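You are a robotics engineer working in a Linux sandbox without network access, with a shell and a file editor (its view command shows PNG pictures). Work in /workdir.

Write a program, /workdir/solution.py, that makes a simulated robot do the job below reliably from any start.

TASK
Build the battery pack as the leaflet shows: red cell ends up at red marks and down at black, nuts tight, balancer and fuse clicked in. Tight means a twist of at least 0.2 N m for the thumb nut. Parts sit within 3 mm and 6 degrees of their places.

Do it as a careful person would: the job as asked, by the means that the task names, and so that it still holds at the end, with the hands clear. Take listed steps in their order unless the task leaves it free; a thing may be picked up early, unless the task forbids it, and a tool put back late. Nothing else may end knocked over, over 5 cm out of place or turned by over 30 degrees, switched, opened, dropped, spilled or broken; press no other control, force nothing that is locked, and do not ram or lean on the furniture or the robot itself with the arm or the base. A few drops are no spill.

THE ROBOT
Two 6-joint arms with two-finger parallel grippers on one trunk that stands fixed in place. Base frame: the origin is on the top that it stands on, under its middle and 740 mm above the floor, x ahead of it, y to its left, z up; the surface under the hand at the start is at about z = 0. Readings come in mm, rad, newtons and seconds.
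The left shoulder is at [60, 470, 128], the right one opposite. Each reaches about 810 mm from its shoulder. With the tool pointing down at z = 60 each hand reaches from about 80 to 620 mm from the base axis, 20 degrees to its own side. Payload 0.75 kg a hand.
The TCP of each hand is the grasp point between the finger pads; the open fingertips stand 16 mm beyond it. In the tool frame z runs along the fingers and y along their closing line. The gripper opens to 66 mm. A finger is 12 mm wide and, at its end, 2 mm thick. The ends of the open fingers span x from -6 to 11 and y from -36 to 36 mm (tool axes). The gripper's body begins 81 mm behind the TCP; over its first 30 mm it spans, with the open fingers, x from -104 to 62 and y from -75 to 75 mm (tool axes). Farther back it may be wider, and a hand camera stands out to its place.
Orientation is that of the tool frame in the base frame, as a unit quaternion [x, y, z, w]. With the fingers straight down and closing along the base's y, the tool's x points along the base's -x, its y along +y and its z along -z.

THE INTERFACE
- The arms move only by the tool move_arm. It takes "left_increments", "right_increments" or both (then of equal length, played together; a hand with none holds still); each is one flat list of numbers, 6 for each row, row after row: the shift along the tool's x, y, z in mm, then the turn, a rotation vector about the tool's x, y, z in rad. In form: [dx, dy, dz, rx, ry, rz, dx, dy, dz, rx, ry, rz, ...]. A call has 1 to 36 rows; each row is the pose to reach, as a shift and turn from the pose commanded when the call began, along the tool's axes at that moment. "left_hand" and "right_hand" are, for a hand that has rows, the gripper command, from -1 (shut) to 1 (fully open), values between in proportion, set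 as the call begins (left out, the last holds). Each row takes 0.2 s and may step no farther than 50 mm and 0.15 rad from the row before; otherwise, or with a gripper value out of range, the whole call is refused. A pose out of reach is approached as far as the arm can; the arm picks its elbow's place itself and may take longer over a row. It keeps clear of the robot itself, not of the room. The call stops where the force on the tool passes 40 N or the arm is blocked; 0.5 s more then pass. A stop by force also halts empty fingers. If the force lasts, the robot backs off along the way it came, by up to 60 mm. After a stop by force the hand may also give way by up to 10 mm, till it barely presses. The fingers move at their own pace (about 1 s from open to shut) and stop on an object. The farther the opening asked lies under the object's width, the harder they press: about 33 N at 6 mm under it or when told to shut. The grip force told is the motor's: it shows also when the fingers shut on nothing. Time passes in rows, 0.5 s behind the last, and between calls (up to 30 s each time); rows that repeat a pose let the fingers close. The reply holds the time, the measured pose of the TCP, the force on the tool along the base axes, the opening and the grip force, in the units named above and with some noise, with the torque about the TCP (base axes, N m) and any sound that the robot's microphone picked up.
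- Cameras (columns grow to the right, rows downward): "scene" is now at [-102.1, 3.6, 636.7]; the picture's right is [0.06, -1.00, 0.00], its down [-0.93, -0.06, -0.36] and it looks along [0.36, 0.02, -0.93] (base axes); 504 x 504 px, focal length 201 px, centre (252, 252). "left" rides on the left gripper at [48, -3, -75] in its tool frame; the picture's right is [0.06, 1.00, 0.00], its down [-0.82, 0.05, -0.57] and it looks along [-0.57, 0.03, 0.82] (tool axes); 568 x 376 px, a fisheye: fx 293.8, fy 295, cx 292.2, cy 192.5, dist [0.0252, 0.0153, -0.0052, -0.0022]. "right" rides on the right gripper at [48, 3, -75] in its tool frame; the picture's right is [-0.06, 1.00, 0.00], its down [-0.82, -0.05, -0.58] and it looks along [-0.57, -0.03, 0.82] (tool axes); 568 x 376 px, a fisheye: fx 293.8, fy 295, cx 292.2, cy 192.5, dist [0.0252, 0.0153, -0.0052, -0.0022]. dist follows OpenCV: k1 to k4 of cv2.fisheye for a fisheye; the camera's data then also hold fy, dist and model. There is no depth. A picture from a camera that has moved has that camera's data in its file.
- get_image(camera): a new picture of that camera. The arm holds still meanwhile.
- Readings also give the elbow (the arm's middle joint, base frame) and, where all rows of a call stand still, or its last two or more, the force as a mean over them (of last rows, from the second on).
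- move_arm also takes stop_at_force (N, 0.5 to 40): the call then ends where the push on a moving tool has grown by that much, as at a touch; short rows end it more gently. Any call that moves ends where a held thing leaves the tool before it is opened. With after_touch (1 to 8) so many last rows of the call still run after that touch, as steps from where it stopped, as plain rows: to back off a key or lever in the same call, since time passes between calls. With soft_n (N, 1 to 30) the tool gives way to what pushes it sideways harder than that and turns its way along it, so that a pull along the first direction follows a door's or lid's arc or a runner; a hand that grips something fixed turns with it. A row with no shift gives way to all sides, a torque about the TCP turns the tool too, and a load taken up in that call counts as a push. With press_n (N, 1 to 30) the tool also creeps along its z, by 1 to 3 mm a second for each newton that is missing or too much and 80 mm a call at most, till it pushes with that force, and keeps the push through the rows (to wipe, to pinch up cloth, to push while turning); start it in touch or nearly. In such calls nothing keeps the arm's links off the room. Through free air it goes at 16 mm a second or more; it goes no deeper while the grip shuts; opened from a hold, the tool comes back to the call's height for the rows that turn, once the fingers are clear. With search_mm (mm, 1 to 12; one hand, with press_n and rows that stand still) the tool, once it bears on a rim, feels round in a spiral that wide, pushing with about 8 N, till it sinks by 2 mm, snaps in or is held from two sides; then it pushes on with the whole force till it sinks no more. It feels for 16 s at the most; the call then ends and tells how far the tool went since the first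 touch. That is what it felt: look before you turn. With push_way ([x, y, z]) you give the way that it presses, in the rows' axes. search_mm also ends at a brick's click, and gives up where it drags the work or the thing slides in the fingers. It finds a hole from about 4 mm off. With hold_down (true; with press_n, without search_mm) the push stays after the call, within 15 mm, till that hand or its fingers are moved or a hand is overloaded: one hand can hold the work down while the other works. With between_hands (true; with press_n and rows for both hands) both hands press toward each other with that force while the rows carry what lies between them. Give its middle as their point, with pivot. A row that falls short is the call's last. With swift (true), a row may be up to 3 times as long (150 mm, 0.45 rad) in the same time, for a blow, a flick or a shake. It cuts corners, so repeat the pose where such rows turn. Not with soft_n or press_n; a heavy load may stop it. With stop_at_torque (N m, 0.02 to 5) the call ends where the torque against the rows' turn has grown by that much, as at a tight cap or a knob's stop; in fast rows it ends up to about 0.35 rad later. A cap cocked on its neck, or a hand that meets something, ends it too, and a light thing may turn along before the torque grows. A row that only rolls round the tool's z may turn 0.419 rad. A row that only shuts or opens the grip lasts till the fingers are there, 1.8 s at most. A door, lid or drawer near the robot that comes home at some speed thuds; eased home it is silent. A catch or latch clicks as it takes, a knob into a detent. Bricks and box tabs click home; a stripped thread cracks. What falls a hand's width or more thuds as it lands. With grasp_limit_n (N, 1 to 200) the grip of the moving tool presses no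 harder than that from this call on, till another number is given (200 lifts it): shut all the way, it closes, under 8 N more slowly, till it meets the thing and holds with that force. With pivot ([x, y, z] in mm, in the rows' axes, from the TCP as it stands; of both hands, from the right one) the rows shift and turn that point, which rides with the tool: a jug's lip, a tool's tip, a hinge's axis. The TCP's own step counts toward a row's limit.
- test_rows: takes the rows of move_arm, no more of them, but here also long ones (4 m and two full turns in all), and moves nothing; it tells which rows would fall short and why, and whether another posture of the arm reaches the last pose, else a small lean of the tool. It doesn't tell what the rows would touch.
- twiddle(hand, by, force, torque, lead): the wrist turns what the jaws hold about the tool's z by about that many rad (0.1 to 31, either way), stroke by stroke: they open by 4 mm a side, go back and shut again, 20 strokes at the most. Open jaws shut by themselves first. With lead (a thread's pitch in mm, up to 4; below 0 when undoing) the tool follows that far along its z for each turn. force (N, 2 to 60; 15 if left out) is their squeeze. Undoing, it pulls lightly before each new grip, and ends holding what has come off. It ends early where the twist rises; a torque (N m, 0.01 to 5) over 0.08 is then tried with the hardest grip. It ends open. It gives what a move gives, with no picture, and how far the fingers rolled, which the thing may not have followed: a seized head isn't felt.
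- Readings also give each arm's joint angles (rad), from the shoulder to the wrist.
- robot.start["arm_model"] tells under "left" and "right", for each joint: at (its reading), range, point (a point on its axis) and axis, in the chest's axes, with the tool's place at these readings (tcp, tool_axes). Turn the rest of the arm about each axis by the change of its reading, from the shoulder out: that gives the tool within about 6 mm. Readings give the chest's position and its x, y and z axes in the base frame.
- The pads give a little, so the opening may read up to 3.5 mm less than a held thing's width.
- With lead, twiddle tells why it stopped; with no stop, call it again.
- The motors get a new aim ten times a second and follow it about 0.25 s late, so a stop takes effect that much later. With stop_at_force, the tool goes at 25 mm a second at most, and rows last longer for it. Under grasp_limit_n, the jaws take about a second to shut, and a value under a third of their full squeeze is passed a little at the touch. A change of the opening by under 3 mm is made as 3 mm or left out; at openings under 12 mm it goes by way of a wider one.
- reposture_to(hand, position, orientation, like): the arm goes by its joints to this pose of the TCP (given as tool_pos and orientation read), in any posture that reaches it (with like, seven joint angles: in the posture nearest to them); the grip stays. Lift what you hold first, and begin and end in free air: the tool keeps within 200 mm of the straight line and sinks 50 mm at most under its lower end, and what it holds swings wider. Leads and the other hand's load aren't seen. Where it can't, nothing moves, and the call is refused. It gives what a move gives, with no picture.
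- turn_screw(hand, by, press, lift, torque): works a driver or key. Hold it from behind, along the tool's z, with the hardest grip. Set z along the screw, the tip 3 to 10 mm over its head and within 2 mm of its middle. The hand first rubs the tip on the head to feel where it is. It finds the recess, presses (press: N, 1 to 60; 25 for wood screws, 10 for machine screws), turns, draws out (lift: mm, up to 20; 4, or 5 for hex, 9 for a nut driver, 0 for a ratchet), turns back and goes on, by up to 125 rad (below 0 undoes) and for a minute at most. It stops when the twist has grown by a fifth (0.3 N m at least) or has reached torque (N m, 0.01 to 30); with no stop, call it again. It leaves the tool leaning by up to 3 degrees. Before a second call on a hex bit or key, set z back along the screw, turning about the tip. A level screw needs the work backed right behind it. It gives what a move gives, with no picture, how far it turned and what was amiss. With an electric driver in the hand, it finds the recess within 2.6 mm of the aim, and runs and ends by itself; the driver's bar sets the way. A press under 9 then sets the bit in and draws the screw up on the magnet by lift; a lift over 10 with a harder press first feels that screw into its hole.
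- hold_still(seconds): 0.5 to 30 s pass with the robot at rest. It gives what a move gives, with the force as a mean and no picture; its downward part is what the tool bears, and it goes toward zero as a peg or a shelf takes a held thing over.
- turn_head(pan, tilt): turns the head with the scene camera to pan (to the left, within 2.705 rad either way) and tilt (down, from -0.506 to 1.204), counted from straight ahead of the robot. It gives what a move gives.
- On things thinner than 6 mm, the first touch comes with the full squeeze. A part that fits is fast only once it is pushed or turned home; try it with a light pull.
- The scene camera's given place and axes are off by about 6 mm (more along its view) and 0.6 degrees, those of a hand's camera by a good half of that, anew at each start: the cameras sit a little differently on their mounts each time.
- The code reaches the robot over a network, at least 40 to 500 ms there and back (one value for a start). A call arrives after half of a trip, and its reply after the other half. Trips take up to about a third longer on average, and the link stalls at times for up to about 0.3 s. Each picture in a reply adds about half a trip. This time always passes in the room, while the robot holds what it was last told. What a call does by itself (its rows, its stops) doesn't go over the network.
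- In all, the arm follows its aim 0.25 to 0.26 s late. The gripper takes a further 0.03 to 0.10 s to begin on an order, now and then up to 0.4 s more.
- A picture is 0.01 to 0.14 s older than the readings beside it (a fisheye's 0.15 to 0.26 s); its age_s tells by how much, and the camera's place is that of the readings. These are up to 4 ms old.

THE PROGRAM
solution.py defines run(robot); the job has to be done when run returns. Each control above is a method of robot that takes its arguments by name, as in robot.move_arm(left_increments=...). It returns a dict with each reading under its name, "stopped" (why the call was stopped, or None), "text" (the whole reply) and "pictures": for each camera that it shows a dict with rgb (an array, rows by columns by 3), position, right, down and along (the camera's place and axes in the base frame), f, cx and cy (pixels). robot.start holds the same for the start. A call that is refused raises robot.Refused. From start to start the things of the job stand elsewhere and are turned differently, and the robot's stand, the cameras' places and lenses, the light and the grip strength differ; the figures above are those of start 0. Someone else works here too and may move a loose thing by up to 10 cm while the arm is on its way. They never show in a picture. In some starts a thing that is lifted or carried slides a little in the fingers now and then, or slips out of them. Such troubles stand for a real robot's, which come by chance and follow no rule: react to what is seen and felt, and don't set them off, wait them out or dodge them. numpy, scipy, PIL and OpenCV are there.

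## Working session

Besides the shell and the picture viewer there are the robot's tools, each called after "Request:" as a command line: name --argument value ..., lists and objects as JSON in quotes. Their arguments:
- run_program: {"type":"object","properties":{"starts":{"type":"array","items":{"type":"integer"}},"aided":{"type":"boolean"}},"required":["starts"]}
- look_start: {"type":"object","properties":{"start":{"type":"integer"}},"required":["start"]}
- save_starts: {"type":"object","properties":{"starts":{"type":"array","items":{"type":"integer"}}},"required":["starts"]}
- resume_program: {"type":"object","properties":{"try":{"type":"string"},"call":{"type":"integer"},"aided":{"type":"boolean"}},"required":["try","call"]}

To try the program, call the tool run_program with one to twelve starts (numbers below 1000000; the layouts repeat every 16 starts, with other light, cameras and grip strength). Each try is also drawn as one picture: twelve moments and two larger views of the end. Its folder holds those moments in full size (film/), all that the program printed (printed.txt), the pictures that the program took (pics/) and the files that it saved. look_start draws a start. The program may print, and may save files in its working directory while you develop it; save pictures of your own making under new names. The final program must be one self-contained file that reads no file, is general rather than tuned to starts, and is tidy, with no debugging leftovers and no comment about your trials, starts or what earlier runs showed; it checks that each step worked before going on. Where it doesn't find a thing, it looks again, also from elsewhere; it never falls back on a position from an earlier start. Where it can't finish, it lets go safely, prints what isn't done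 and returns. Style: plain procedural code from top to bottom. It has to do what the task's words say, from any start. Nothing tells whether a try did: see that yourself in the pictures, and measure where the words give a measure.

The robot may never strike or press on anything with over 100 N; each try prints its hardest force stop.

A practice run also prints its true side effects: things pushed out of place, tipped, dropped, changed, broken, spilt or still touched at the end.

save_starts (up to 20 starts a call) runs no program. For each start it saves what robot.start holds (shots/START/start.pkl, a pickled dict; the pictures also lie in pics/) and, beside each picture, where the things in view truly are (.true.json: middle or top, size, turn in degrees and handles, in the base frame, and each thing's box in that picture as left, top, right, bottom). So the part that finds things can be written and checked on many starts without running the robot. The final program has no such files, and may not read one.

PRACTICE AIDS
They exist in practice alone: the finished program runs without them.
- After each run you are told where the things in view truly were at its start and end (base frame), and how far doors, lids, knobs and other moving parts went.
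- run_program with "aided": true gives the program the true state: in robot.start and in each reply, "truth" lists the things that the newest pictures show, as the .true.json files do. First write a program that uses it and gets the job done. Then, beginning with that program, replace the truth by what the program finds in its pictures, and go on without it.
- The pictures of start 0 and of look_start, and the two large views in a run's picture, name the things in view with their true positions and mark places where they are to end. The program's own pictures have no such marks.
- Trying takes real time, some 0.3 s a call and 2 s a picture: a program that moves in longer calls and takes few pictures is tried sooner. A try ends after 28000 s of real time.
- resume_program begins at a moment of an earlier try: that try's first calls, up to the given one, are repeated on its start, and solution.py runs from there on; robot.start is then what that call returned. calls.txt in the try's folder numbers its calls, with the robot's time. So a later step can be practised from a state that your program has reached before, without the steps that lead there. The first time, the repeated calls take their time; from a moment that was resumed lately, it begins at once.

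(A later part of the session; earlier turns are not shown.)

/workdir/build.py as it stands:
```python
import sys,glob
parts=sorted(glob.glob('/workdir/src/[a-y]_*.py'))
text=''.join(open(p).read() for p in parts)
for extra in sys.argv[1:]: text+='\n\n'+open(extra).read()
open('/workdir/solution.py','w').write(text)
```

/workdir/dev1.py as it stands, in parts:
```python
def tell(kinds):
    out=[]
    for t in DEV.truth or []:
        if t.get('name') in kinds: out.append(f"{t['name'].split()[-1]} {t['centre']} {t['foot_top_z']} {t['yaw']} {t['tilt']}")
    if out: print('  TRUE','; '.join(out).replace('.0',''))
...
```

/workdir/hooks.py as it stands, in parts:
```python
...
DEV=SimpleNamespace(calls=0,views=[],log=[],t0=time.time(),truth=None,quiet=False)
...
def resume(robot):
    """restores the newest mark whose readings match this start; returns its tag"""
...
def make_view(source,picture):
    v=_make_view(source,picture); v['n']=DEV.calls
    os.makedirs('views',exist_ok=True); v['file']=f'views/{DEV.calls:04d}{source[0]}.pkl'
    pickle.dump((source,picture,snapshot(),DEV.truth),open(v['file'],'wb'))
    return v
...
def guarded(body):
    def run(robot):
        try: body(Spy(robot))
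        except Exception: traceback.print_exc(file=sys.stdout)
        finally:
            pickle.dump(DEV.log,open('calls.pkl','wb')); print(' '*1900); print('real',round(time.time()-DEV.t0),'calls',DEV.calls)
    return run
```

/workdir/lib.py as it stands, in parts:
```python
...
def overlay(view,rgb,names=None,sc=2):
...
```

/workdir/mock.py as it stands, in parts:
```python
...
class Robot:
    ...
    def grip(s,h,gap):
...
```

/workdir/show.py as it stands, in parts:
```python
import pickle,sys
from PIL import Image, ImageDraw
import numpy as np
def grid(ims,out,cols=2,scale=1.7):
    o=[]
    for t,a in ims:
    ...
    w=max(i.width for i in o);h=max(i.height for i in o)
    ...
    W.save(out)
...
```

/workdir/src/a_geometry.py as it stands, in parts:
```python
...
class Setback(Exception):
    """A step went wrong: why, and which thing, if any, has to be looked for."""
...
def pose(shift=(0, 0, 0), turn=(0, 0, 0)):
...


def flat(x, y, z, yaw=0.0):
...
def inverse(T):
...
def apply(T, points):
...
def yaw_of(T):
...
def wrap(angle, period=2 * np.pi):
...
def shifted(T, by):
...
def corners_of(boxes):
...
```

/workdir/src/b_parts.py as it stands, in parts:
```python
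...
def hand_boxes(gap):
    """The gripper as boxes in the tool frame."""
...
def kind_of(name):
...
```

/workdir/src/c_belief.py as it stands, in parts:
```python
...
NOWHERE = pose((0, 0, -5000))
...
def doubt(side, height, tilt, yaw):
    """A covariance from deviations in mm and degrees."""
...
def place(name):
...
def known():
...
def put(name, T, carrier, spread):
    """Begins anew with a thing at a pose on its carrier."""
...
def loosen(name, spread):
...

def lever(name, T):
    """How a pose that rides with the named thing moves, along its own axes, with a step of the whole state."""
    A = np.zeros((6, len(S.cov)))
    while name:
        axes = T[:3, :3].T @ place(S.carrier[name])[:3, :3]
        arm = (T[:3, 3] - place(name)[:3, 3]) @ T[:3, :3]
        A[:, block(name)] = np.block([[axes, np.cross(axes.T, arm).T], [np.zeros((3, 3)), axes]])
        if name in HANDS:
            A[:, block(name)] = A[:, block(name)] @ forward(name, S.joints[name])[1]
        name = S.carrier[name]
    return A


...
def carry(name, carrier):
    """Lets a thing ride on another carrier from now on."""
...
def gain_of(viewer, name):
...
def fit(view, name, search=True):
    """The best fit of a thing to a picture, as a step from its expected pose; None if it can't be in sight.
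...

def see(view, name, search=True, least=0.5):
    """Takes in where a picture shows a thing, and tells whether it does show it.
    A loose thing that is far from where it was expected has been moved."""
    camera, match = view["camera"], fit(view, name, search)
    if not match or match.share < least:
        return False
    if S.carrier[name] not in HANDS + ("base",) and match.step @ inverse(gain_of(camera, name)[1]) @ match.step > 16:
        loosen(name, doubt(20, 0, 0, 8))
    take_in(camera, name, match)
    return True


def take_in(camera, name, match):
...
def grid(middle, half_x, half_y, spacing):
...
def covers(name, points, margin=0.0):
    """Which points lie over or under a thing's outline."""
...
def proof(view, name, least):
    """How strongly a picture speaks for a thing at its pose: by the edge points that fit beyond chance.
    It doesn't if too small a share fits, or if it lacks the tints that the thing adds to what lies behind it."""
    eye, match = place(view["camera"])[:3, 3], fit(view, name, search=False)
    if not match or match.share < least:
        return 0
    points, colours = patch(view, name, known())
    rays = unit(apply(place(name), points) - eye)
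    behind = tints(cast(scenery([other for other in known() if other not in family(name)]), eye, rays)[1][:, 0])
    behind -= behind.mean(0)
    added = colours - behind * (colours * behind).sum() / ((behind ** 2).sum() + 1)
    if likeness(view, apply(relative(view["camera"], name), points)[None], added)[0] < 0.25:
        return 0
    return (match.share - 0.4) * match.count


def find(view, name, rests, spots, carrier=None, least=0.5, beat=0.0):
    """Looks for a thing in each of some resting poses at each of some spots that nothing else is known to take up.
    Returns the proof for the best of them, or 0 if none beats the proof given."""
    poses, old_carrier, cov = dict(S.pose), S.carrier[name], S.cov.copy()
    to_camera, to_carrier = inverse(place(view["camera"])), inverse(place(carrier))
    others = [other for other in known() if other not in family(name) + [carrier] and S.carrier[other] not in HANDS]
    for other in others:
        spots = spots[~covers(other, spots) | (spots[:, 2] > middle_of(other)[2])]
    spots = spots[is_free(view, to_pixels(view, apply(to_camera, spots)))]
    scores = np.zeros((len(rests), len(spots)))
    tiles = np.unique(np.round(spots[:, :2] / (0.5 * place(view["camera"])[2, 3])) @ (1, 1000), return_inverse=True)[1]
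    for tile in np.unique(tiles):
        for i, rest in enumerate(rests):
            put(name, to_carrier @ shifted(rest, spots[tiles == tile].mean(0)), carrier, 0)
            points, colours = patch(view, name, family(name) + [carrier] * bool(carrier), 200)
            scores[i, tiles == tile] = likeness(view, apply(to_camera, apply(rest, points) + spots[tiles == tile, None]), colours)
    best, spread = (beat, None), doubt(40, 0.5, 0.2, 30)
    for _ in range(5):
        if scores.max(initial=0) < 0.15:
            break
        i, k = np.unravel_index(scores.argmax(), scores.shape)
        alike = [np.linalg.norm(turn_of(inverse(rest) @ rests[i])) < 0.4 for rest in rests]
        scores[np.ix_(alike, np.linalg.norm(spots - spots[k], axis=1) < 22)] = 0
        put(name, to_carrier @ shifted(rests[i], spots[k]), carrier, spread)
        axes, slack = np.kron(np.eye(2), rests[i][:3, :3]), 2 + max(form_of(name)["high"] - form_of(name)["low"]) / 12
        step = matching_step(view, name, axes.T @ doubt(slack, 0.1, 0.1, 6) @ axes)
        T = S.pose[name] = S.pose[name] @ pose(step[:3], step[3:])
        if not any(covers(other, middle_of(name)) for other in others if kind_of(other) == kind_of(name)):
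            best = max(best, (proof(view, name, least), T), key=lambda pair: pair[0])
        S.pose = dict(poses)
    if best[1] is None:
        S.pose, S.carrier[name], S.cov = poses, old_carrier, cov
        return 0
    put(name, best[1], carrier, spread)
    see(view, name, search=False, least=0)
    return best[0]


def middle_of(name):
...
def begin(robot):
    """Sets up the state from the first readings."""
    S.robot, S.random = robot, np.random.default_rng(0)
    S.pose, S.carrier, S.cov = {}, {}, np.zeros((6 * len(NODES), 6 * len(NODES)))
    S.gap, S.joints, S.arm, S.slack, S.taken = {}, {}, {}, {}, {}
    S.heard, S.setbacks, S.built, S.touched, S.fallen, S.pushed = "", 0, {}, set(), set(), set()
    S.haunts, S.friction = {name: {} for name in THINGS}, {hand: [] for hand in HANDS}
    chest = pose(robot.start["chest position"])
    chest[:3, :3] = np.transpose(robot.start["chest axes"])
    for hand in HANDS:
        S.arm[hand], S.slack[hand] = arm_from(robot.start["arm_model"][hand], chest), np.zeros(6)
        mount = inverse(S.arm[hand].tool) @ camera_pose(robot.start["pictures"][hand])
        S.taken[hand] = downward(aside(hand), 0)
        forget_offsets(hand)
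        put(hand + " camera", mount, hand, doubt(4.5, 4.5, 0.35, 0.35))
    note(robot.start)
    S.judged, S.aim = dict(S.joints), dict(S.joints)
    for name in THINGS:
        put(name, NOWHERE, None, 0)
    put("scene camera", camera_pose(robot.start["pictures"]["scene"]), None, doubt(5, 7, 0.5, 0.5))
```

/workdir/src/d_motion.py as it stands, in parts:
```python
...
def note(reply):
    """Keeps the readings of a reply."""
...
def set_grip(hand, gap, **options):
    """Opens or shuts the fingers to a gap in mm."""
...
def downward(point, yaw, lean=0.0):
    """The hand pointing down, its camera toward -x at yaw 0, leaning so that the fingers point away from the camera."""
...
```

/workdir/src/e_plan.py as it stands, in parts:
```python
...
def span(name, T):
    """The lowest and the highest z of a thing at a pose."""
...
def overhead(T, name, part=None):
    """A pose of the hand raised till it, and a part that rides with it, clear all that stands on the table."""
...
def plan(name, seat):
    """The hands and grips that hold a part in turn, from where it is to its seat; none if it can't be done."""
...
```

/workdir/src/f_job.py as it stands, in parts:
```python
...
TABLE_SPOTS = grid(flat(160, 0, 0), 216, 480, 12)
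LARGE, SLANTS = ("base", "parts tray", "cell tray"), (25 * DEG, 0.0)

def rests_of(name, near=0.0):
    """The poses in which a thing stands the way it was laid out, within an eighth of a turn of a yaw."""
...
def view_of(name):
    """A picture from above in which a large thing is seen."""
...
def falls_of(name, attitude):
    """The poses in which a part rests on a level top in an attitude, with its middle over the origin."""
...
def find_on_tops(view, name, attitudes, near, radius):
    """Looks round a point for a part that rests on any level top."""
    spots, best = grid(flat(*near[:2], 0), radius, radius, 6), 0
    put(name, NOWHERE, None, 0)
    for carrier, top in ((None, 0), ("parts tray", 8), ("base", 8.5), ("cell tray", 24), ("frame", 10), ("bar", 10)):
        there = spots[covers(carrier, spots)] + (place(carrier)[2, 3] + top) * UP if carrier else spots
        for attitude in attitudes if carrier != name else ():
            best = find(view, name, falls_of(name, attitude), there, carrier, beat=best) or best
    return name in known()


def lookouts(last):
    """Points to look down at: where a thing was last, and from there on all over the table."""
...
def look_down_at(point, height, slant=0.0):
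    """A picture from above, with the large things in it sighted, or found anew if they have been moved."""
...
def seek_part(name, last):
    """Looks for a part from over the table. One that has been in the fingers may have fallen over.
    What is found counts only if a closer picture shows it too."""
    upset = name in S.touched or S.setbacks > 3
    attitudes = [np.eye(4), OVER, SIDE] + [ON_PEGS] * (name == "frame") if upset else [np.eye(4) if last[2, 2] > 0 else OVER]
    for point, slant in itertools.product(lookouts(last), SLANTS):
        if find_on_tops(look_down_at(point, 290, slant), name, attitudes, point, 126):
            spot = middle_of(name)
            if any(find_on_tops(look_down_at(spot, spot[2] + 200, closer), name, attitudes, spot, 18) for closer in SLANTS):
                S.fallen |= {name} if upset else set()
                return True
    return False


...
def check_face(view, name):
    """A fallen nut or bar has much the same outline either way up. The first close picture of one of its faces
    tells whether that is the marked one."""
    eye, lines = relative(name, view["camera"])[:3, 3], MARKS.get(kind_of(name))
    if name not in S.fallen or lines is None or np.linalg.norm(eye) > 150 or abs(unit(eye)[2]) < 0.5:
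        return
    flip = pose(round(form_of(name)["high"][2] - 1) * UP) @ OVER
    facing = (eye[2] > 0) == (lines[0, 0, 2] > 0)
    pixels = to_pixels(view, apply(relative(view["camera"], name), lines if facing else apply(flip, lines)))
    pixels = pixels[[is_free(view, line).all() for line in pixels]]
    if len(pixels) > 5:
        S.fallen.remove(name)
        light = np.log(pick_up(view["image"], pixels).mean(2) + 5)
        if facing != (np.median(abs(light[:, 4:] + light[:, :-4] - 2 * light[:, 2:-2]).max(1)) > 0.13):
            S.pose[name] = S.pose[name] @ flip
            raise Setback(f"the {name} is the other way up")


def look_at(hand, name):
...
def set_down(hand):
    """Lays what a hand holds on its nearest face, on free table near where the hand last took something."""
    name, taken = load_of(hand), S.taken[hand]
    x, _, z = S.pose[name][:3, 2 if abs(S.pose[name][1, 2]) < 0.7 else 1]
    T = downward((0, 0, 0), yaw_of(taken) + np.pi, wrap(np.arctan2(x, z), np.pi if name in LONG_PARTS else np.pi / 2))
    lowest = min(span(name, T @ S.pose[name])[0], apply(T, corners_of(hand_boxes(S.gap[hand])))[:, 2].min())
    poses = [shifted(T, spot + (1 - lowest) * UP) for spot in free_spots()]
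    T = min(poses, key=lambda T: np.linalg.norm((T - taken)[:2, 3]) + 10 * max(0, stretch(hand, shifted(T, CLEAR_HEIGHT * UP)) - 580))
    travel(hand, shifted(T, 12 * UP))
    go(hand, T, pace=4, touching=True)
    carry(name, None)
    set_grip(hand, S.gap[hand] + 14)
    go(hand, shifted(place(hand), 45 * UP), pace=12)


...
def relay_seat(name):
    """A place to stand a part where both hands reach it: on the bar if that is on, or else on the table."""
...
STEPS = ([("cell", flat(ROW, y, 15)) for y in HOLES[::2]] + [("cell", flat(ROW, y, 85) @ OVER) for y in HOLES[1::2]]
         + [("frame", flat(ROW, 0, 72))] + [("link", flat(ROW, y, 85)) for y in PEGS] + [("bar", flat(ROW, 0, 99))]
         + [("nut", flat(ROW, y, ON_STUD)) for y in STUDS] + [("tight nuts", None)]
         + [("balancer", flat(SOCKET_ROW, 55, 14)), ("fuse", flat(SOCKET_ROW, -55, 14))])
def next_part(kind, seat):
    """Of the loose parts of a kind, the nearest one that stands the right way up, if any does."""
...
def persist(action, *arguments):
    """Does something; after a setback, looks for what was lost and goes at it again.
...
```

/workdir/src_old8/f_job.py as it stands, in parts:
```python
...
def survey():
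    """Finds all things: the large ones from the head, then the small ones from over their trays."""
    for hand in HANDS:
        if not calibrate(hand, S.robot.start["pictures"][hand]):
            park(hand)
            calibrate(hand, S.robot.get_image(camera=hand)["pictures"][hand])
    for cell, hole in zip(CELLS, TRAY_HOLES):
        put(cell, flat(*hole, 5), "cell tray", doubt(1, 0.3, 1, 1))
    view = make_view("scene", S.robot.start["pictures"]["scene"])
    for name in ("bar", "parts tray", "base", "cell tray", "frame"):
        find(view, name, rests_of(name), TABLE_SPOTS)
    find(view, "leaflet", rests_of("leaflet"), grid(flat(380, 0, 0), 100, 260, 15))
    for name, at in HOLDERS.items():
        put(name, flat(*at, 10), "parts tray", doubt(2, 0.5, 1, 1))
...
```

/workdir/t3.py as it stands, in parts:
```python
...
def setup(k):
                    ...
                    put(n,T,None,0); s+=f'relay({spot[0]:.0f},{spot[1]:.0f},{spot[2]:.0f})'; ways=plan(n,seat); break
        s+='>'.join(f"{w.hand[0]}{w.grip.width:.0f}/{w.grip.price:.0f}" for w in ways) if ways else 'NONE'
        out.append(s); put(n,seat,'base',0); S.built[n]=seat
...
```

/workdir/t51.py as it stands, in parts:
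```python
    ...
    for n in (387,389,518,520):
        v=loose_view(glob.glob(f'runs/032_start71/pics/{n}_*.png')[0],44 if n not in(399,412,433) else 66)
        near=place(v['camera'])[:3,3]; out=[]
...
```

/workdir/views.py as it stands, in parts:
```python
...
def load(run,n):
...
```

```bash
cd /workdir; export OMP_NUM_THREADS=1; python3 - <<'EOF'
def sub(p,a,b):
    s=open(p).read(); assert s.count(a)==1,(p,a,s.count(a)); open(p,'w').write(s.replace(a,b))
p='src/f_job.py'
sub(p,'''                S.fallen |= {name} if upset else set()
''','')
sub(p,'''    if len(pixels) > 5:
        S.fallen.remove(name)
''','''    if len(pixels) > 5:
''')
sub(p,'''            raise Setback(f"the {name} is the other way up")
''','''            raise Setback(f"the {name} is the other way up")
        S.fallen.remove(name)
''')
sub(p,'''    carry(name, None)
    set_grip(hand, S.gap[hand] + 14)
''','''    carry(name, None)
    S.fallen.add(name)
    set_grip(hand, S.gap[hand] + 14)
''')
sub('src/d_motion.py','''            carry(name, None)
''','''            carry(name, None)
            S.fallen.add(name)
''')
EOF
cat > t52.py <<'EOF'
# plans for toppled parts
from t3 import *
kinds=sys.argv[1].split(',')
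rng=np.random.default_rng(1)
for k in map(int,sys.argv[2:]):
    setup(k); out=[]; t=time.time()
    for kind,seat in STEPS:
        if seat is None: continue
        n=next_part(kind,seat)
        if kind in kinds:
            T0=place(n); mid=middle_of(n)
            for tag,A in (('O',OVER),('S',SIDE),('S',flat(0,0,0,np.pi)@SIDE))+((('P',ON_PEGS),('P',flat(0,0,0,np.pi)@ON_PEGS)) if kind=='frame' else ()):
                rest=falls_of(n,A)[0]
                if kind in LONG_PARTS: T=flat(*mid[:2],0,yaw_of(T0))@rest
                else:
                    for _ in range(100):
                        xy=mid[:2]+rng.normal(size=2)*35; p=np.r_[xy,0]
                        if not any(covers(m,p,24) for m in known() if m not in(n,'parts tray')) and covers('parts tray',p,-12)==covers('parts tray',p,20): break
                    T=flat(*xy,8*covers('parts tray',p),rng.uniform(0,6.28))@rest
                put(n,T,None,0); ways=plan(n,seat)
                out.append(kind[:3]+tag+':'+('>'.join(f"{w.hand[0]}{w.grip.width:.0f}/{w.grip.price:.0f}" for w in ways) if ways else 'NONE'))
        put(n,seat,'base',0); S.built[n]=seat
    print(k,' '.join(out),round(time.time()-t,1),flush=True)
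EOF
(timeout 500 python3 t52.py frame,bar 0 1 2 3 4 5 6 7 > /tmp/a.txt 2>&1 &  timeout 500 python3 t52.py frame,bar 8 9 10 11 12 13 14 15 > /tmp/b.txt 2>&1; wait); cat /tmp/a.txt /tmp/b.txt
```

```text
0 fraO:l32/5>r32/0 fraS:r10/7>l32/0 fraS:r10/7>l32/0 fraP:l10/5>r32/2 fraP:r10/7>l32/0 barO:r32/5>l32/0 barS:r10/5>l32/1 barS:r10/5>l32/1 11.2
1 fraO:l32/5>r32/1 fraS:l10/5>r32/2 fraS:l10/5>r32/2 fraP:l10/5>r32/2 fraP:l10/5>r32/2 barO:r32/5>l32/0 barS:r10/5>l32/1 barS:r10/5>l32/1 9.1
2 fraO:l32/5>r32/1 fraS:l10/5>r32/2 fraS:l10/5>r32/2 fraP:r10/7>l32/0 fraP:l10/5>r32/2 barO:r32/5>l32/0 barS:r10/5>l32/1 barS:r10/5>l32/1 10.7
3 fraO:l32/5>r32/1 fraS:l10/5>r32/2 fraS:l10/5>r32/2 fraP:l10/5>r32/2 fraP:l10/5>r32/2 barO:r32/5>l32/0 barS:r10/5>l32/1 barS:r10/5>l32/1 7.8
4 fraO:l32/5>r32/0 fraS:l10/5>r32/1 fraS:l10/5>r32/1 fraP:l10/5>r32/1 fraP:l10/5>r32/1 barO:r32/5>l32/0 barS:r10/5>l32/1 barS:r10/5>l32/1 9.5
5 fraO:l32/5>r32/0 fraS:l10/7>r32/0 fraS:l10/7>r32/0 fraP:l10/5>r32/1 fraP:l10/7>r32/0 barO:r32/5>l32/0 barS:r10/5>l32/1 barS:r10/5>l32/1 10.7
6 fraO:l32/5>r32/1 fraS:l10/5>r32/2 fraS:l10/5>r32/2 fraP:r10/7>l32/0 fraP:l10/5>r32/2 barO:r32/5>l32/0 barS:r10/5>l32/1 barS:r10/5>l32/1 9.1
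7 fraO:l32/5>r32/0 fraS:l10/5>r32/1 fraS:l10/5>r32/1 fraP:l10/5>r32/1 fraP:l10/5>r32/1 barO:r32/5>l32/0 barS:r10/5>l32/1 barS:r10/5>l32/1 9.7
8 fraO:l32/5>r32/0 fraS:l10/5>r32/1 fraS:l10/5>r32/1 fraP:l10/5>r32/1 fraP:l10/5>r32/1 barO:r32/5>l32/0 barS:r10/7>l32/0 barS:r10/7>l32/0 9.4
9 fraO:l32/5>r32/0 fraS:l10/7>r32/0 fraS:l10/7>r32/0 fraP:l10/7>r32/0 fraP:l10/7>r32/0 barO:r32/5>l32/0 barS:r10/5>l32/1 barS:r10/5>l32/1 10.7
10 fraO:l32/5>r32/0 fraS:l10/5>r32/2 fraS:l10/5>r32/2 fraP:r10/7>l32/0 fraP:l10/5>r32/2 barO:r32/5>l32/0 barS:r10/5>l32/1 barS:r10/5>l32/1 12.4
11 fraO:l32/5>r32/0 fraS:l10/5>r32/1 fraS:l10/5>r32/1 fraP:l10/5>r32/1 fraP:l10/5>r32/1 barO:r32/5>l32/0 barS:r10/5>l32/1 barS:r10/5>l32/1 8.8
12 fraO:l32/5>r32/0 fraS:l10/5>r32/1 fraS:l10/5>r32/1 fraP:l10/5>r32/1 fraP:l10/5>r32/1 barO:r32/5>l32/0 barS:r10/7>l32/0 barS:r10/7>l32/0 9.0
13 fraO:l32/5>r32/1 fraS:l10/5>r32/2 fraS:l10/5>r32/2 fraP:l10/5>r32/2 fraP:l10/5>r32/2 barO:r32/5>l32/0 barS:r10/5>l32/1 barS:r10/5>l32/1 10.1
14 fraO:l32/5>r32/0 fraS:l10/5>r32/1 fraS:l10/5>r32/1 fraP:l10/5>r32/1 fraP:l10/5>r32/1 barO:r32/5>l32/0 barS:r10/7>l32/0 barS:r10/7>l32/0 10.1
15 fraO:l32/5>r32/0 fraS:l10/7>r32/0 fraS:l10/7>r32/0 fraP:l10/5>r32/2 fraP:l10/7>r32/0 barO:r32/5>l32/0 barS:r10/5>l32/1 barS:r10/5>l32/1 8.7
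```

```bash
cd /workdir; export OMP_NUM_THREADS=1; python3 - <<'EOF'
def sub(p,a,b):
    s=open(p).read(); assert s.count(a)==1,(p,a,s.count(a)); open(p,'w').write(s.replace(a,b))
sub('src/f_job.py','''    x, _, z = S.pose[name][:3, 2 if abs(S.pose[name][1, 2]) < 0.7 else 1]
    T = downward((0, 0, 0), yaw_of(taken) + np.pi, wrap(np.arctan2(x, z), np.pi if name in LONG_PARTS else np.pi / 2))
''','''    x, _, z = S.pose[name][:3, 1 if name in LONG_PARTS or abs(S.pose[name][1, 2]) > 0.7 else 2]
    T = downward((0, 0, 0), yaw_of(taken) + np.pi, wrap(np.arctan2(-z, x), np.pi if name in LONG_PARTS else np.pi / 2))
''')
import glob
for r,want in (('032_start75',(341,349)),('032_start71',(389,397))):
    ps=sorted(int(f.split('/')[-1].split('_')[0]) for f in glob.glob(f'runs/{r}/pics/*.png')); ps=[p for p in ps if p]
    cs=[l.split()[0] for l in open(f'runs/{r}/calls.txt') if 'get_image' in l]
    print(r,len(ps),len(cs),[(p,c) for p,c in zip(ps,cs) if p in want])
EOF
sed -n '310,326p' runs/032_start75/calls.txt; cat t2.py | head -12; python3 -c "
import numpy as np
for a in (-2,-1,-.3,.3,1,2):
    x,z=np.sin(a),np.cos(a); w=lambda v,p:(v+p/2)%p-p/2; print(round(w(np.arctan2(x,z),np.pi/2),3),round(w(np.arctan2(-z,x),np.pi/2),3), round(w(np.arctan2(x,z)+np.pi/2,np.pi),3),round(w(np.arctan2(-z,x),np.pi),3))"
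```

```text
032_start75 218 218 [(341, '303'), (349, '310')]
032_start71 156 156 [(389, '347'), (397, '354')]
310 613.8 s get_image
311 619.3 s move_arm
312 619.3 s get_image
313 625.9 s move_arm
314 626.0 s get_image
315 635.0 s move_arm
316 635.1 s get_image
317 641.7 s move_arm
318 641.8 s get_image
319 650.1 s move_arm
320 650.2 s get_image
321 656.9 s move_arm
322 656.9 s get_image
323 667.3 s move_arm
324 667.3 s get_image
325 673.6 s move_arm
326 673.6 s get_image
from lib import *
def truth_of(k):
    return json.load(open(glob.glob(f'shots/{k}/pics/*scene.true.json')[0]))
if __name__=='__main__':
    print(json.dumps(truth_of(0))[:1500])
    class R: start=pickle.load(open('shots/0/start.pkl','rb'))
    begin(R)
    for h,sg in(('left',1),('right',-1)):
      for g in (downward((200,60*sg,100),-1.4*sg),downward((200,0,230),-1.57*sg,1.0),downward((200,0,230),-1.57*sg,1.57)@pose(turn=(0,0,2)),downward((250,-100*sg,80),-1.3*sg,.5)):
        q=posture(h,g); print(q,apart(forward(h,q)[0],g))
-0.429 -0.429 -0.429 -0.429
0.571 0.571 0.571 0.571
-0.3 -0.3 1.271 1.271
0.3 0.3 -1.271 -1.271
-0.571 -0.571 -0.571 -0.571
0.429 0.429 0.429 0.429
```

```bash
cd /workdir; export OMP_NUM_THREADS=1; cat > dev2.py <<'EOF'
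import json
_find=find
def find(view,name,rests,*a,**k):
    t=time.time(); r=_find(view,name,rests,*a,**k)
    if r: print(f"   <{view['n']}> FIND {name} {r:.0f} {middle_of(name)} z{place(name)[2,2]:.1f} ({time.time()-t:.1f}s)")
    return r
KN={'pack base':'base','cell frame':'frame','clamp bar':'bar','balancer module':'balancer','fuse':'fuse','round cell':'cell','cell link':'link','thumb nut':'nut','cell carrier':'cell tray','pack parts board':'parts tray'}
NK={b:a for a,b in KN.items()}
_seek=seek
def seek(name):
    _seek(name); print('SOUGHT',name,middle_of(name),'axis',place(name)[:3,2],'on',S.carrier[name]); tell((NK.get(kind_of(name)),))
_take_up=take_up
def take_up(name,way):
    print('TAKE',name,way.hand,way.grip.width,round(way.grip.price,1),'gap',way.gap); _take_up(name,way); tell((NK[kind_of(name)],))
_hand_over=hand_over
def hand_over(name,way):
    print('HAND OVER',name,way.hand,way.grip.width,round(way.grip.price,1)); _hand_over(name,way); tell((NK[kind_of(name)],))
def adopt(robot,k,done):
    class R: start=pickle.load(open(f'/workdir/shots/{k}/start.pkl','rb'))
    begin(R); cnt={}
    for t in json.load(open(f'/workdir/shots/{k}/pics/000_scene.true.json'))['things']:
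        if t['name'] not in KN: continue
        kind=KN[t['name']]; cnt[kind]=cnt.get(kind,0)+1; n=kind+(f' {cnt[kind]}' if kind in('cell','link','nut') else '')
        put(n,flat(*t['centre'][:2],t['foot_top_z'][0],(t['yaw']+90)*DEG),None,doubt(3,1,.5,2))
    if 'cell tray' not in known(): put('cell tray',flat(*np.mean([place(c)[:2,3] for c in CELLS],0),0,yaw_of(place('cell 1'))),None,doubt(3,1,.5,20))
    put('parts tray',flat(*place('fuse')[:2,3],0,yaw_of(place('fuse')))@flat(-42,-12,0),None,doubt(3,1,.5,2))
    for n,at in HOLDERS.items(): put(n,flat(*at,10),'parts tray',doubt(2,.5,1,1))
    for n in LINKS+NUTS: carry(n,'parts tray')
    find(make_view('scene',R.start['pictures']['scene']),'leaflet',rests_of('leaflet'),grid(flat(380,0,0),100,260,15))
    for kind,seat in STEPS[:done]:
        n=next_part(kind,seat); put(n,seat,'base',doubt(.5,.5,.3,.3)); S.built[n]=seat; S.touched.add(n)
    S.robot=robot; note(robot.start); S.aim=dict(S.joints); S.judged=dict(S.joints)
    for h in HANDS: set_grip(h,66); persist(calibrate,h)
    view_of('base'); view_of('parts tray')
RNG=np.random.default_rng(CONFIG.get('seed',0))
def scatter(name,seat,turn,height):
    ways=plan(name,seat) or plan(name,relay_seat(name)); hand=ways[0].hand
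    if S.carrier[name] not in HANDS: take_up(name,ways[0])
    hand=S.carrier[name]; part=place(name)
    T=place(hand)@pose(PAD,np.array(turn)*DEG)@pose(-PAD); T=overhead(T,name)
    go(hand,T); low=min(span(name,place(name))[0],apply(T,corners_of(hand_boxes(30)))[:,2].min())
    go(hand,shifted(T,(height-low)*UP))
    carry(name,None); S.fallen.add(name); set_grip(hand,66); go(hand,place(hand)@pose((0,0,-40)))
def scattered(kind,seat,drops):
    name=next_part(kind,seat)
    for turn,height in drops:
        print('DROP',name,turn,height); persist(scatter,name,seat,turn,height); persist(seek,name)
        if place(name)[2,2]<0.9: break
    persist(screw_on if kind=='nut' else build_in,name,seat)
def body(robot):
    global begin,survey,STEPS,calibrate,_do_step
    if 'adopt' in CONFIG:
        k,done,lost=CONFIG['adopt']; adopt(robot,k,done); DEV.step=done-1
        if lost=='nut': lost=next_part(*STEPS[done])
        S.touched.add(lost); S.fallen.add(lost); carry(lost,None); persist(seek,lost)
        if lost in NUTS: CONFIG['first']=lost
    else: DEV.step=int(resume(robot))
    plain=_do_step
    def step(kind,seat):
        if CONFIG.get('first'): persist(screw_on,CONFIG.pop('first'),seat)
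        elif DEV.step in CONFIG.get('drops',{}): scattered(kind,seat,CONFIG['drops'][DEV.step])
        elif DEV.step not in CONFIG.get('skip',()): plain(kind,seat)
    _do_step=step
    begin=lambda r:None; survey=lambda:None; calibrate=lambda h:None; STEPS=STEPS[DEV.step+1:CONFIG.get('last',99)+1]
    global inspect
    if CONFIG.get('last',99)<15 or CONFIG.get('skip'): inspect=lambda:[]
    _run(robot)
_run=run
run=guarded(body)
EOF
cat > cfg.py <<'EOF'
CONFIG=dict(adopt=(75,10,'bar'),last=10)
EOF
python3 build.py hooks.py cfg.py dev2.py; python3 -c "
import ast;ast.parse(open('solution.py').read())"
```

```text
(no output)
```

Request:
resume_program --try "032_start75" --call 309 --aided true

```text
start 75: the program ran to its end; ended at 720 s after 23 calls; force stops 0; side effects: none; picture: runs/035_start75/film.png
truly, at the start (base frame, mm): pack base middle [178.0, 1.0, 58.0], turned -95.0 degrees; round cell middle [310.0, 255.0, 40.0], turned -90.0 degrees; round cell middle [254.0, 307.0, 40.0], turned -40.0 degrees; round cell middle [254.0, 203.0, 40.0], turned 10.0 degrees; round cell middle [310.0, 203.0, 40.0], turned 60.0 degrees; round cell middle [254.0, 255.0, 40.0], turned 110.0 degrees; round cell middle [310.0, 307.0, 40.0], turned 160.0 degrees; cell frame middle [123.0, 284.0, 12.0], turned -106.0 degrees; clamp bar middle [-3.0, -183.0, 5.0], turned -80.0 degrees; cell link middle [183.0, -257.0, 15.0], turned -78.0 degrees; cell link middle [201.0, -326.0, 15.0], turned -74.0 degrees; cell link middle [220.0, -396.0, 15.0], turned -70.0 degrees; thumb nut middle [300.0, -346.0, 15.0], turned -75.0 degrees; thumb nut middle [278.0, -399.0, 15.0], turned -75.0 degrees; balancer module middle [259.0, -233.0, 30.0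], turned -75.0 degrees; fuse middle [275.0, -294.0, 26.0], turned -75.0 degrees
truly, at the end (base frame, mm): pack base middle [178.0, 1.0, 58.0], turned -95.0 degrees; round cell middle [196.0, -46.0, 50.0], turned -125.0 degrees; round cell middle [198.0, -15.0, 50.0], turned -88.0 degrees; round cell middle [206.0, 74.0, 50.0], turned -10.0 degrees; round cell middle [204.0, 44.0, 50.0], turned 7.0 degrees; round cell middle [201.0, 14.0, 50.0], turned 76.0 degrees; round cell middle [194.0, -75.0, 50.0], turned -77.0 degrees; cell frame middle [200.0, 0.0, 84.0], turned 85.0 degrees; clamp bar middle [4.0, -184.0, 16.0], turned -74.0 degrees; cell link middle [205.0, 60.0, 92.0], turned -95.0 degrees; cell link middle [200.0, 0.0, 92.0], turned -94.0 degrees; cell link middle [195.0, -60.0, 92.0], turned -94.0 degrees; thumb nut middle [300.0, -346.0, 15.0], turned -75.0 degrees; thumb nut middle [278.0, -399.0, 15.0], turned -75.0 degrees; balancer module middle [259.0, -233.0, 30.0], turned -75.0 degrees; fuse middle [275.0, -294.0, 26.0], turned -75.0 degrees
n.py", line 2067, in body
    S.touched.add(lost); S.fallen.add(lost); carry(lost,None); persist(seek,lost)
                                                               ~~~~~~~^^^^^^^^^^^
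  File "solution.py", line 1894, in persist
    return action(*arguments)
  File "solution.py", line 2023, in seek
    _seek(name); print('SOUGHT',name,middle_of(name),'axis',place(name)[:3,2],'on',S.carrier[name]); tell((NK.get(kind_of(name)),))
                                                                                                     ^^^^
NameError: name 'tell' is not defined
                                                                                                                                                                                                                                                                                                                                                                                                                                                                                                                                                                                                                                                                                                                                                                                                                                                                                                                                                                                                                                                                                                                                                                                                                                                                                                                                                                                                                                                                                                                                                                                                                                                                                                                                                                                                                                                                                                                                                                            
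real 854 calls 23
```

```bash
cd /workdir; cut -c1-170 runs/035_start75/printed.txt | grep -v '^ *$' | head -70; ls -la --time-style=full-iso runs/035_start75/views | awk '{print $7,$9}' | grep -v after | cut -c1-40
```

```text
   <0> leaflet: 0.74  step [ 4.1  1.5  6.1 -0.3 -0.1 -0.7] (0.1s)
   <0> FIND leaflet 152 [456.8 -79.4 130.3] z0.5 (2.3s)
   [1] move l r2 {'left_hand': 1.0} t=617.5 p=[231.7, 391.6, 195.4] F=[-1.2, -0.4, 0.6] gap=66.1  
   [3] move l r7  t=619.6 p=[230.1, 380.7, 197.5] F=[-4.7, 0.6, -5.3] gap=66.1  
   [5] move r r2 {'right_hand': 1.0} t=621.8 p=[-54.4, -186.3, 149.1] F=[2.4, -3.6, -0.5] gap=66.1  
   [7] move r r34  t=629.5 p=[226.0, -378.8, 195.2] F=[-5.6, -1.0, -4.5] gap=66.1  
   [9] move l r22 {'left_hand': 1.0} t=635.7 p=[201.4, 37.7, 233.0] F=[-6.4, 14.3, -6.1] gap=66.1  
   <10> left offsets [0. 0. 0. 0. 0. 0.]
   <10> base: 0.95  step [20.6 12.8 -8.   3.8 -1.9  4.1] (1.2s)
   [11] move r r11 {'right_hand': 1.0} t=639.9 p=[259.2, -310.3, 235.5] F=[-5.7, -4.3, -4.5] gap=66.1  
   <12> right offsets [0. 0. 0. 0. 0. 0.]
   <12> parts tray: 0.83  step [ 3.9  1.3 -0.6  0.3 -0.3  0.4] (0.6s)
   [13] move r r36 {'right_hand': 1.0} t=648.7 p=[-84.2, -182.8, 215.3] F=[3.8, -4.9, -3.0] gap=66.1  
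   <14> right offsets [ 0.1 -0.1  0.1 -0.   0.4  0.4]
   <14> bar: 0.74  step [ 23.2  -1.5 -46.7  -0.7  12.3  -1.8] (0.1s)
   <14> FIND bar 80 [ 142.  -221.4    4.8] z1.0 (4.5s)
   <14> bar: 0.85  step [ 3.8 -3.7  4.4 -0.4 -0.7  0.4] (0.2s)
   <14> FIND bar 174 [ 120.7 -117.4    4.8] z-1.0 (4.0s)
   [15] move l r22  t=673.7 p=[232.7, 389.3, 198.9] F=[5.3, -3.0, 4.6] gap=66.1  
   [16] move r r20 {'right_hand': 1.0} t=678.5 p=[56.1, -136.6, 138.0] F=[-1.6, 2.6, 3.8] gap=66.1  
   <17> right offsets [  0.9  -0.7  -0.8 -12.5   4.3   0.1]
   <17> base: 0.06 NOT SEEN step [ 0.  0.  0.  0. -0. -0.] (1.8s)
   [18] move r r17 {'right_hand': 1.0} t=691.7 p=[118.0, -89.2, 151.6] F=[-4.1, -8.8, -1.3] gap=66.1  
   <19> right offsets [  0.9  -0.7  -0.8 -12.5   4.3   0.1]
   <19> base: 0.07 NOT SEEN step [ 0.  0.  0. -0.  0. -0.] (1.7s)
   [20] move r r12 {'right_hand': 1.0} t=703.5 p=[-15.2, -166.7, 215.3] F=[1.3, 7.7, 1.6] gap=66.1  
   <21> right offsets [  0.9  -0.7  -0.8 -12.5   4.3   0.1]
   <21> bar: 0.95  step [ 0.1 10.1  1.8  0.3 -0.   0.1] (0.1s)
   <21> FIND bar 81 [  82.9 -219.8   16. ] z-0.0 (3.7s)
   [22] move r r15 {'right_hand': 1.0} t=719.7 p=[6.5, -215.2, 140.9] F=[0.7, 7.3, 2.4] gap=66.1  
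   <23> right offsets [  1.   -0.7  -0.9 -12.5   4.3   0. ]
   <23> parts tray: 0.08 NOT SEEN step [ 0.  0.  0.  0.  0. -0.] (0.7s)
   <23> bar: 0.52  step [ 1.4 -5.7 -1.4 -0.  -1.4 -0.7] (0.1s)
   <23> FIND bar 63 [ 102.9 -208.1    5. ] z-1.0 (1.1s)
   <23> bar: 0.60  step [-16.7  -6.3  -8.3  -2.6  -2.8   3.8] (0.1s)
   <23> FIND bar 73 [ 100.7 -306.9   16.5] z0.0 (1.8s)
SOUGHT bar [ 100.7 -306.9   16.5] axis [0.9 0.4 0. ] on None
Traceback (most recent call last):
  File "solution.py", line 2003, in run
    try: body(Spy(robot))
         ~~~~^^^^^^^^^^^^
  File "solution.py", line 2067, in body
    S.touched.add(lost); S.fallen.add(lost); carry(lost,None); persist(seek,lost)
                                                               ~~~~~~~^^^^^^^^^^^
  File "solution.py", line 1894, in persist
    return action(*arguments)
  File "solution.py", line 2023, in seek
    _seek(name); print('SOUGHT',name,middle_of(name),'axis',place(name)[:3,2],'on',S.carrier[name]); tell((NK.get(kind_of(name)),))
                                                                                                     ^^^^
NameError: name 'tell' is not defined
real 854 calls 23
 
01:51:33.279296461 .
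01:52:10.979297760 ..
01:48:39.876741598 0000s.pkl
01:48:48.695952180 0002l.pkl
01:48:53.574759811 0004l.pkl
01:49:00.112681613 0006r.pkl
01:49:10.251883249 0008r.pkl
01:49:19.345647587 0010l.pkl
01:49:26.331703102 0012r.pkl
01:49:37.206587413 0014r.pkl
01:50:20.364468627 0017r.pkl
01:50:42.983294727 0019r.pkl
01:51:04.890848709 0021r.pkl
01:51:32.590590841 0023r.pkl
```

```bash
cd /workdir; export OMP_NUM_THREADS=1; python3 - <<'EOF'
def sub(p,a,b):
    s=open(p).read(); assert s.count(a)==1,(p,a,s.count(a)); open(p,'w').write(s.replace(a,b))
p='src/c_belief.py'
sub(p,'''def lever(name, T):''','''def belief():
    return dict(S.pose), dict(S.carrier), S.cov.copy()


def believe(state):
    S.pose, S.carrier, S.cov = (part.copy() for part in state)


def lever(name, T):''')
sub(p,'''def see(view, name, search=True, least=0.5):''','''def surprise(view, name, match):
    """The square of how many deviations a fit is from what was expected."""
    return match.step @ inverse(gain_of(view["camera"], name)[1]) @ match.step


def see(view, name, search=True, least=0.5):''')
sub(p,'''    camera, match = view["camera"], fit(view, name, search)
    if not match or match.share < least:
        return False
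    if S.carrier[name] not in HANDS + ("base",) and match.step @ inverse(gain_of(camera, name)[1]) @ match.step > 16:
        loosen(name, doubt(20, 0, 0, 8))
    take_in(camera, name, match)
''','''    match = fit(view, name, search)
    if not match or match.share < least:
        return False
    if S.carrier[name] not in HANDS + ("base",) and surprise(view, name, match) > 16:
        loosen(name, doubt(20, 0, 0, 8))
    take_in(view["camera"], name, match)
''')
sub(p,'''    It doesn't if too small a share fits, or if it lacks the tints that the thing adds to what lies behind it."""
    eye, match = place(view["camera"])[:3, 3], fit(view, name, search=False)
    if not match or match.share < least:
''','''    It doesn't if the fit is poor or far-fetched, or if it lacks the tints that the thing adds to what lies behind it."""
    eye, match = place(view["camera"])[:3, 3], fit(view, name, search=False)
    if not match or match.share < least or surprise(view, name, match) > 40:
''')
sub(p,'''def find(view, name, rests, spots, carrier=None, least=0.5, beat=0.0):''','''def find(view, name, rests, spots, carrier=None, least=0.5):''')
sub(p,'''    Returns the proof for the best of them, or 0 if none beats the proof given."""
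    poses, old_carrier, cov = dict(S.pose), S.carrier[name], S.cov.copy()
    to_camera, to_carrier = inverse(place(view["camera"])), inverse(place(carrier))
''','''    Returns the proof for the best of them."""
    before, to_camera, to_carrier = belief(), inverse(place(view["camera"])), inverse(place(carrier))
''')
sub(p,'''    best, spread = (beat, None), doubt(40, 0.5, 0.2, 30)
''','''    best, spread = (0, None), doubt(40, 0.5, 0.2, 30)
''')
sub(p,'''        S.pose = dict(poses)
    if best[1] is None:
        S.pose, S.carrier[name], S.cov = poses, old_carrier, cov
        return 0
    put(name, best[1], carrier, spread)
    see(view, name, search=False, least=0)
    return best[0]
''','''    believe(before)
    if best[0]:
        put(name, best[1], carrier, spread)
        see(view, name, search=False, least=0)
    return best[0]
''')
p='src/f_job.py'
sub(p,'''    spots, best = grid(flat(*near[:2], 0), radius, radius, 6), 0
    put(name, NOWHERE, None, 0)
''','''    put(name, NOWHERE, None, 0)
    spots, options = grid(flat(*near[:2], 0), radius, radius, 6), [(0, belief())]
''')
sub(p,'''            best = find(view, name, falls_of(name, attitude), there, carrier, beat=best) or best
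    return name in known()
''','''            options.append((find(view, name, falls_of(name, attitude), there, carrier), belief()))
            believe(options[0][1])
    believe(max(options, key=lambda option: option[0])[1])
    return name in known()
''')
sub(p,'''    for point, slant in itertools.product(lookouts(last), SLANTS):
        if find_on_tops(look_down_at(point, 290, slant), name, attitudes, point, 126):
            spot = middle_of(name)
''','''    put(name, NOWHERE, None, 0)
    for point, slant in itertools.product(lookouts(last), SLANTS):
        view, before = look_down_at(point, 290, slant), belief()
        if find_on_tops(view, name, attitudes, point, 126):
            spot = middle_of(name)
            believe(before)
''')
EOF
cat > t53.py <<'EOF'
from views import *
import lib
_p=proof
def proof(view,name,least):
    m=fit(view,name,search=False); r=_p(view,name,least)
    if m and m.share>.45: print('    ',middle_of(name).round(),round(place(name)[2,2]),round(yaw_of(place(name))/DEG),'share %.2f n %d surprise %.0f proof %.0f'%(m.share,m.count,surprise(view,name,m),r))
    return r
lib.proof=proof
run,n,name=sys.argv[1:4]
f,src,pic,v=load(run,n); t=time.time()
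print(find_on_tops(v,name,[np.eye(4),OVER,SIDE],np.array(list(map(float,sys.argv[4:6]))),126),middle_of(name),place(name)[:3,2],S.pose[src]/DEG,time.time()-t)
sheet([(n,overlay(v,pic['rgb']))],'v/out.png',1,1)
EOF
python3 t53.py runs/035_start75 14 bar -3 -183
```

```text
     [  34. -257.    5.] 1 17 share 0.75 n 236 surprise 109 proof 0
     [  12. -177.    5.] 1 15 share 0.48 n 480 surprise 1 proof 0
     [  27. -232.    5.] 1 16 share 0.76 n 294 surprise 117 proof 0
     [  12. -182.    5.] 1 16 share 0.45 n 464 surprise 14 proof 0
     [  41. -280.    5.] -1 16 share 0.71 n 187 surprise 102 proof 0
     [  36. -263.    5.] -1 17 share 0.76 n 224 surprise 112 proof 0
     [  10. -178.    5.] -1 16 share 0.48 n 441 surprise 14 proof 0
     [  22. -219.    5.] -1 16 share 0.46 n 385 surprise 14 proof 0
     [  11. -181.    5.] -1 15 share 0.46 n 442 surprise 14 proof 0
     [  22. -242.   16.] 0 18 share 0.96 n 328 surprise 4 proof 185
     [   6. -183.   16.] 0 151 share 1.00 n 446 surprise 4 proof 266
     [   5. -182.   16.] 0 132 share 1.00 n 447 surprise 4 proof 268
     [   7. -185.   16.] 0 -62 share 1.00 n 446 surprise 4 proof 267
     [  31. -275.   16.] 0 -49 share 0.95 n 263 surprise 4 proof 144
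True [  -3.3  -191.92   16.1 ] [ 0.96  0.27 -0.  ] [-0.04  0.59  0.87  1.   -0.57  0.64] 21.821633100509644
```

View /workdir/v/out.png

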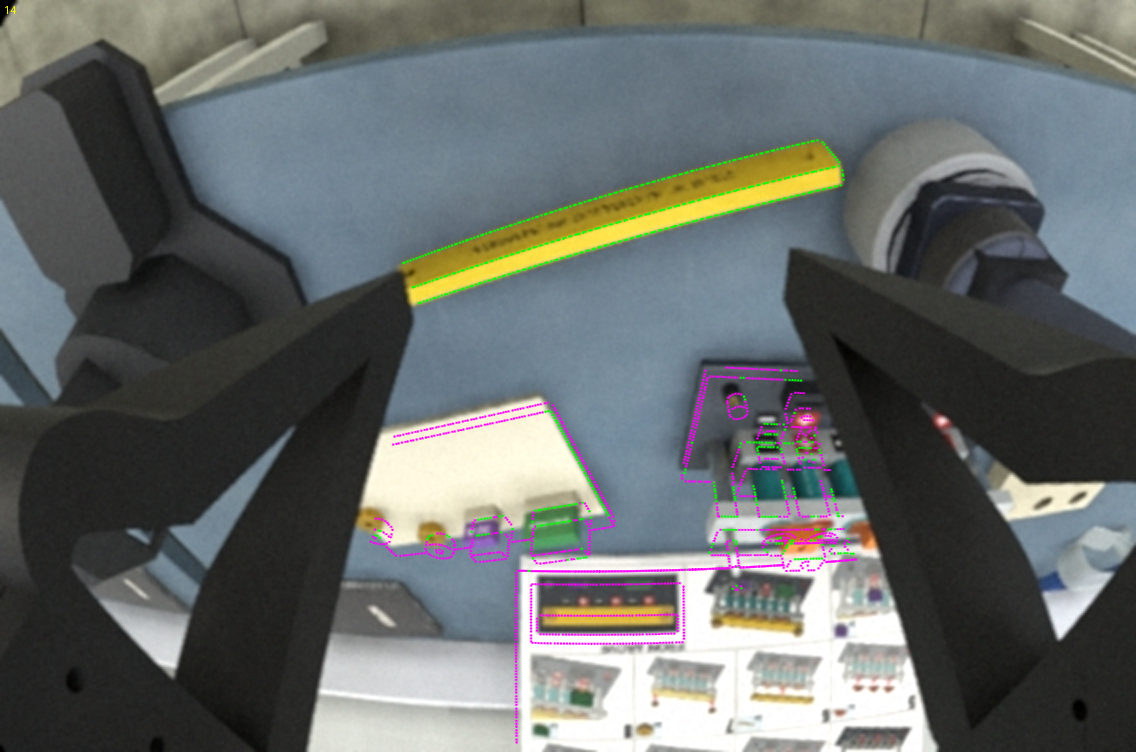

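```bash
cd /workdir; export OMP_NUM_THREADS=1; python3 - <<'EOF'
s=open('dev2.py').read()
d=open('dev1.py').read()
head=d[:d.index('_find=find')]
open('dev2.py','w').write(head+s)
EOF
cat > t54.py <<'EOF'
# surprise of the accepted finds in the survey of old runs
from views import *
import lib,re
_p=proof; REC=[]
def proof(view,name,least):
    m=fit(view,name,search=False)
    if m and m.share>least: REC.append(((m.share-.4)*m.count,surprise(view,name,m)))
    return _p(view,name,least)
lib.proof=proof
for run in sorted(glob.glob('runs/031_*')):
    f,src,pic,v=load(run,0) if False else (None,)*4
    fs=sorted(glob.glob(run+'/views/????s.pkl'))[0]; src,pic,st,_=pickle.load(open(fs,'rb')); vars(S).update(st); v=make_view(src,pic); out=[]
    for name in ("bar", "parts tray", "base", "cell tray", "frame"):
        REC.clear(); r=find(v,name,rests_of(name),TABLE_SPOTS); out.append(f'{name} {r:.0f} s{max(REC)[1] if REC else -1:.0f}')
    REC.clear(); r=find(v, "leaflet", rests_of("leaflet"), grid(flat(380, 0, 0), 100, 260, 15)); out.append(f'leaflet {r:.0f} s{max(REC)[1] if REC else -1:.0f}')
    n=int(re.search(r'<(\d+)> FIND link 1',open(run+'/printed.txt',errors='ignore').read())[1])
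    f,src,pic,v=load(run,n); see(v,'parts tray',least=.6)
    for name in LINKS+NUTS:
        T=place('parts tray'); REC.clear(); r=find(v, name, rests_of(name, yaw_of(T))[2::3], grid(T @ pose((0, 0, 8)), 66, 102, 6), "parts tray"); out.append(f'{name[0]} {r:.0f} s{max(REC)[1] if REC else -1:.0f}')
    print(run[-2:],', '.join(out),flush=True)
EOF
(python3 t54.py > /tmp/t54.txt 2>&1 &) ; python3 build.py hooks.py cfg.py dev2.py
```

```text
(no output)
```

Request:
resume_program --try "032_start75" --call 309 --aided true

```text
start 75: the program ran to its end; ended at 809 s after 83 calls; force stops 0; side effects: none; picture: runs/036_start75/film.png
truly, at the start (base frame, mm): pack base middle [178.0, 1.0, 58.0], turned -95.0 degrees; round cell middle [310.0, 255.0, 40.0], turned -90.0 degrees; round cell middle [254.0, 307.0, 40.0], turned -40.0 degrees; round cell middle [254.0, 203.0, 40.0], turned 10.0 degrees; round cell middle [310.0, 203.0, 40.0], turned 60.0 degrees; round cell middle [254.0, 255.0, 40.0], turned 110.0 degrees; round cell middle [310.0, 307.0, 40.0], turned 160.0 degrees; cell frame middle [123.0, 284.0, 12.0], turned -106.0 degrees; clamp bar middle [-3.0, -183.0, 5.0], turned -80.0 degrees; cell link middle [183.0, -257.0, 15.0], turned -78.0 degrees; cell link middle [201.0, -326.0, 15.0], turned -74.0 degrees; cell link middle [220.0, -396.0, 15.0], turned -70.0 degrees; thumb nut middle [300.0, -346.0, 15.0], turned -75.0 degrees; thumb nut middle [278.0, -399.0, 15.0], turned -75.0 degrees; balancer module middle [259.0, -233.0, 30.0], turned -75.0 degrees; fuse middle [275.0, -294.0, 26.0], turned -75.0 degrees
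truly, at the end (base frame, mm): pack base middle [178.0, 1.0, 58.0], turned -95.0 degrees; round cell middle [194.0, -75.0, 50.0], turned -77.0 degrees; cell frame middle [200.0, 0.0, 84.0], turned 85.0 degrees; clamp bar middle [200.0, 0.0, 104.0], turned 85.0 degrees; thumb nut middle [300.0, -346.0, 15.0], turned -75.0 degrees; thumb nut middle [278.0, -399.0, 15.0], turned -75.0 degrees; balancer module middle [259.0, -233.0, 30.0], turned -75.0 degrees; fuse middle [275.0, -294.0, 26.0], turned -75.0 degrees; pack parts board middle [240.0, -316.0, 11.0], turned -75.0 degrees; cell carrier middle [281.0, 256.0, 12.0], turned -90.0 degrees; safety goggles middle [510.0, 480.0, 37.0], turned -100.0 degrees; notebook middle [510.0, -520.0, 7.0], turned 5.0 degrees; leaflet middle [471.0, -70.0, 133.0], turned -93.0 degrees
p [-0.   0.2  0.   0.2  0.2 -0. ] (0.7s)
   [80] move l r2 {'left_hand': 0.25757575757575757} t=801.8 p=[204.2, -5.1, 113.3] F=[-0.2, -0.7, 3.9] gap=41.6  
   [81] move l r5  t=803.5 p=[205.4, -4.8, 159.2] F=[0.0, 0.3, -4.6] gap=41.6  
   <82> left offsets [-1.2 -0.1 -0.6  4.   0.9 -4.2]
   <82> base: 0.98  step [-0.3  0.5  0.7  0.   0.  -0.1] (0.4s)
   <82> frame: out of sight
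   <82> bar: 0.97  step [-0.1  0.3 -0.9  0.5  0.  -0.2] (0.2s)
== mark 10 call 82 t=803.5 real=335
The pack is built.
   [83] move l r22  t=809.4 p=[232.2, 388.4, 196.5] F=[3.8, -4.6, 2.7] gap=41.6  
                                                                                                                                                                                                                                                                                                                                                                                                                                                                                                                                                                                                                                                                                                                                                                                                                                                                                                                                                                                                                                                                                                                                                                                                                                                                                                                                                                                                                                                                                                                                                                                                                                                                                                                                                                                                                                                                                                                                                                            
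real 340 calls 83
```

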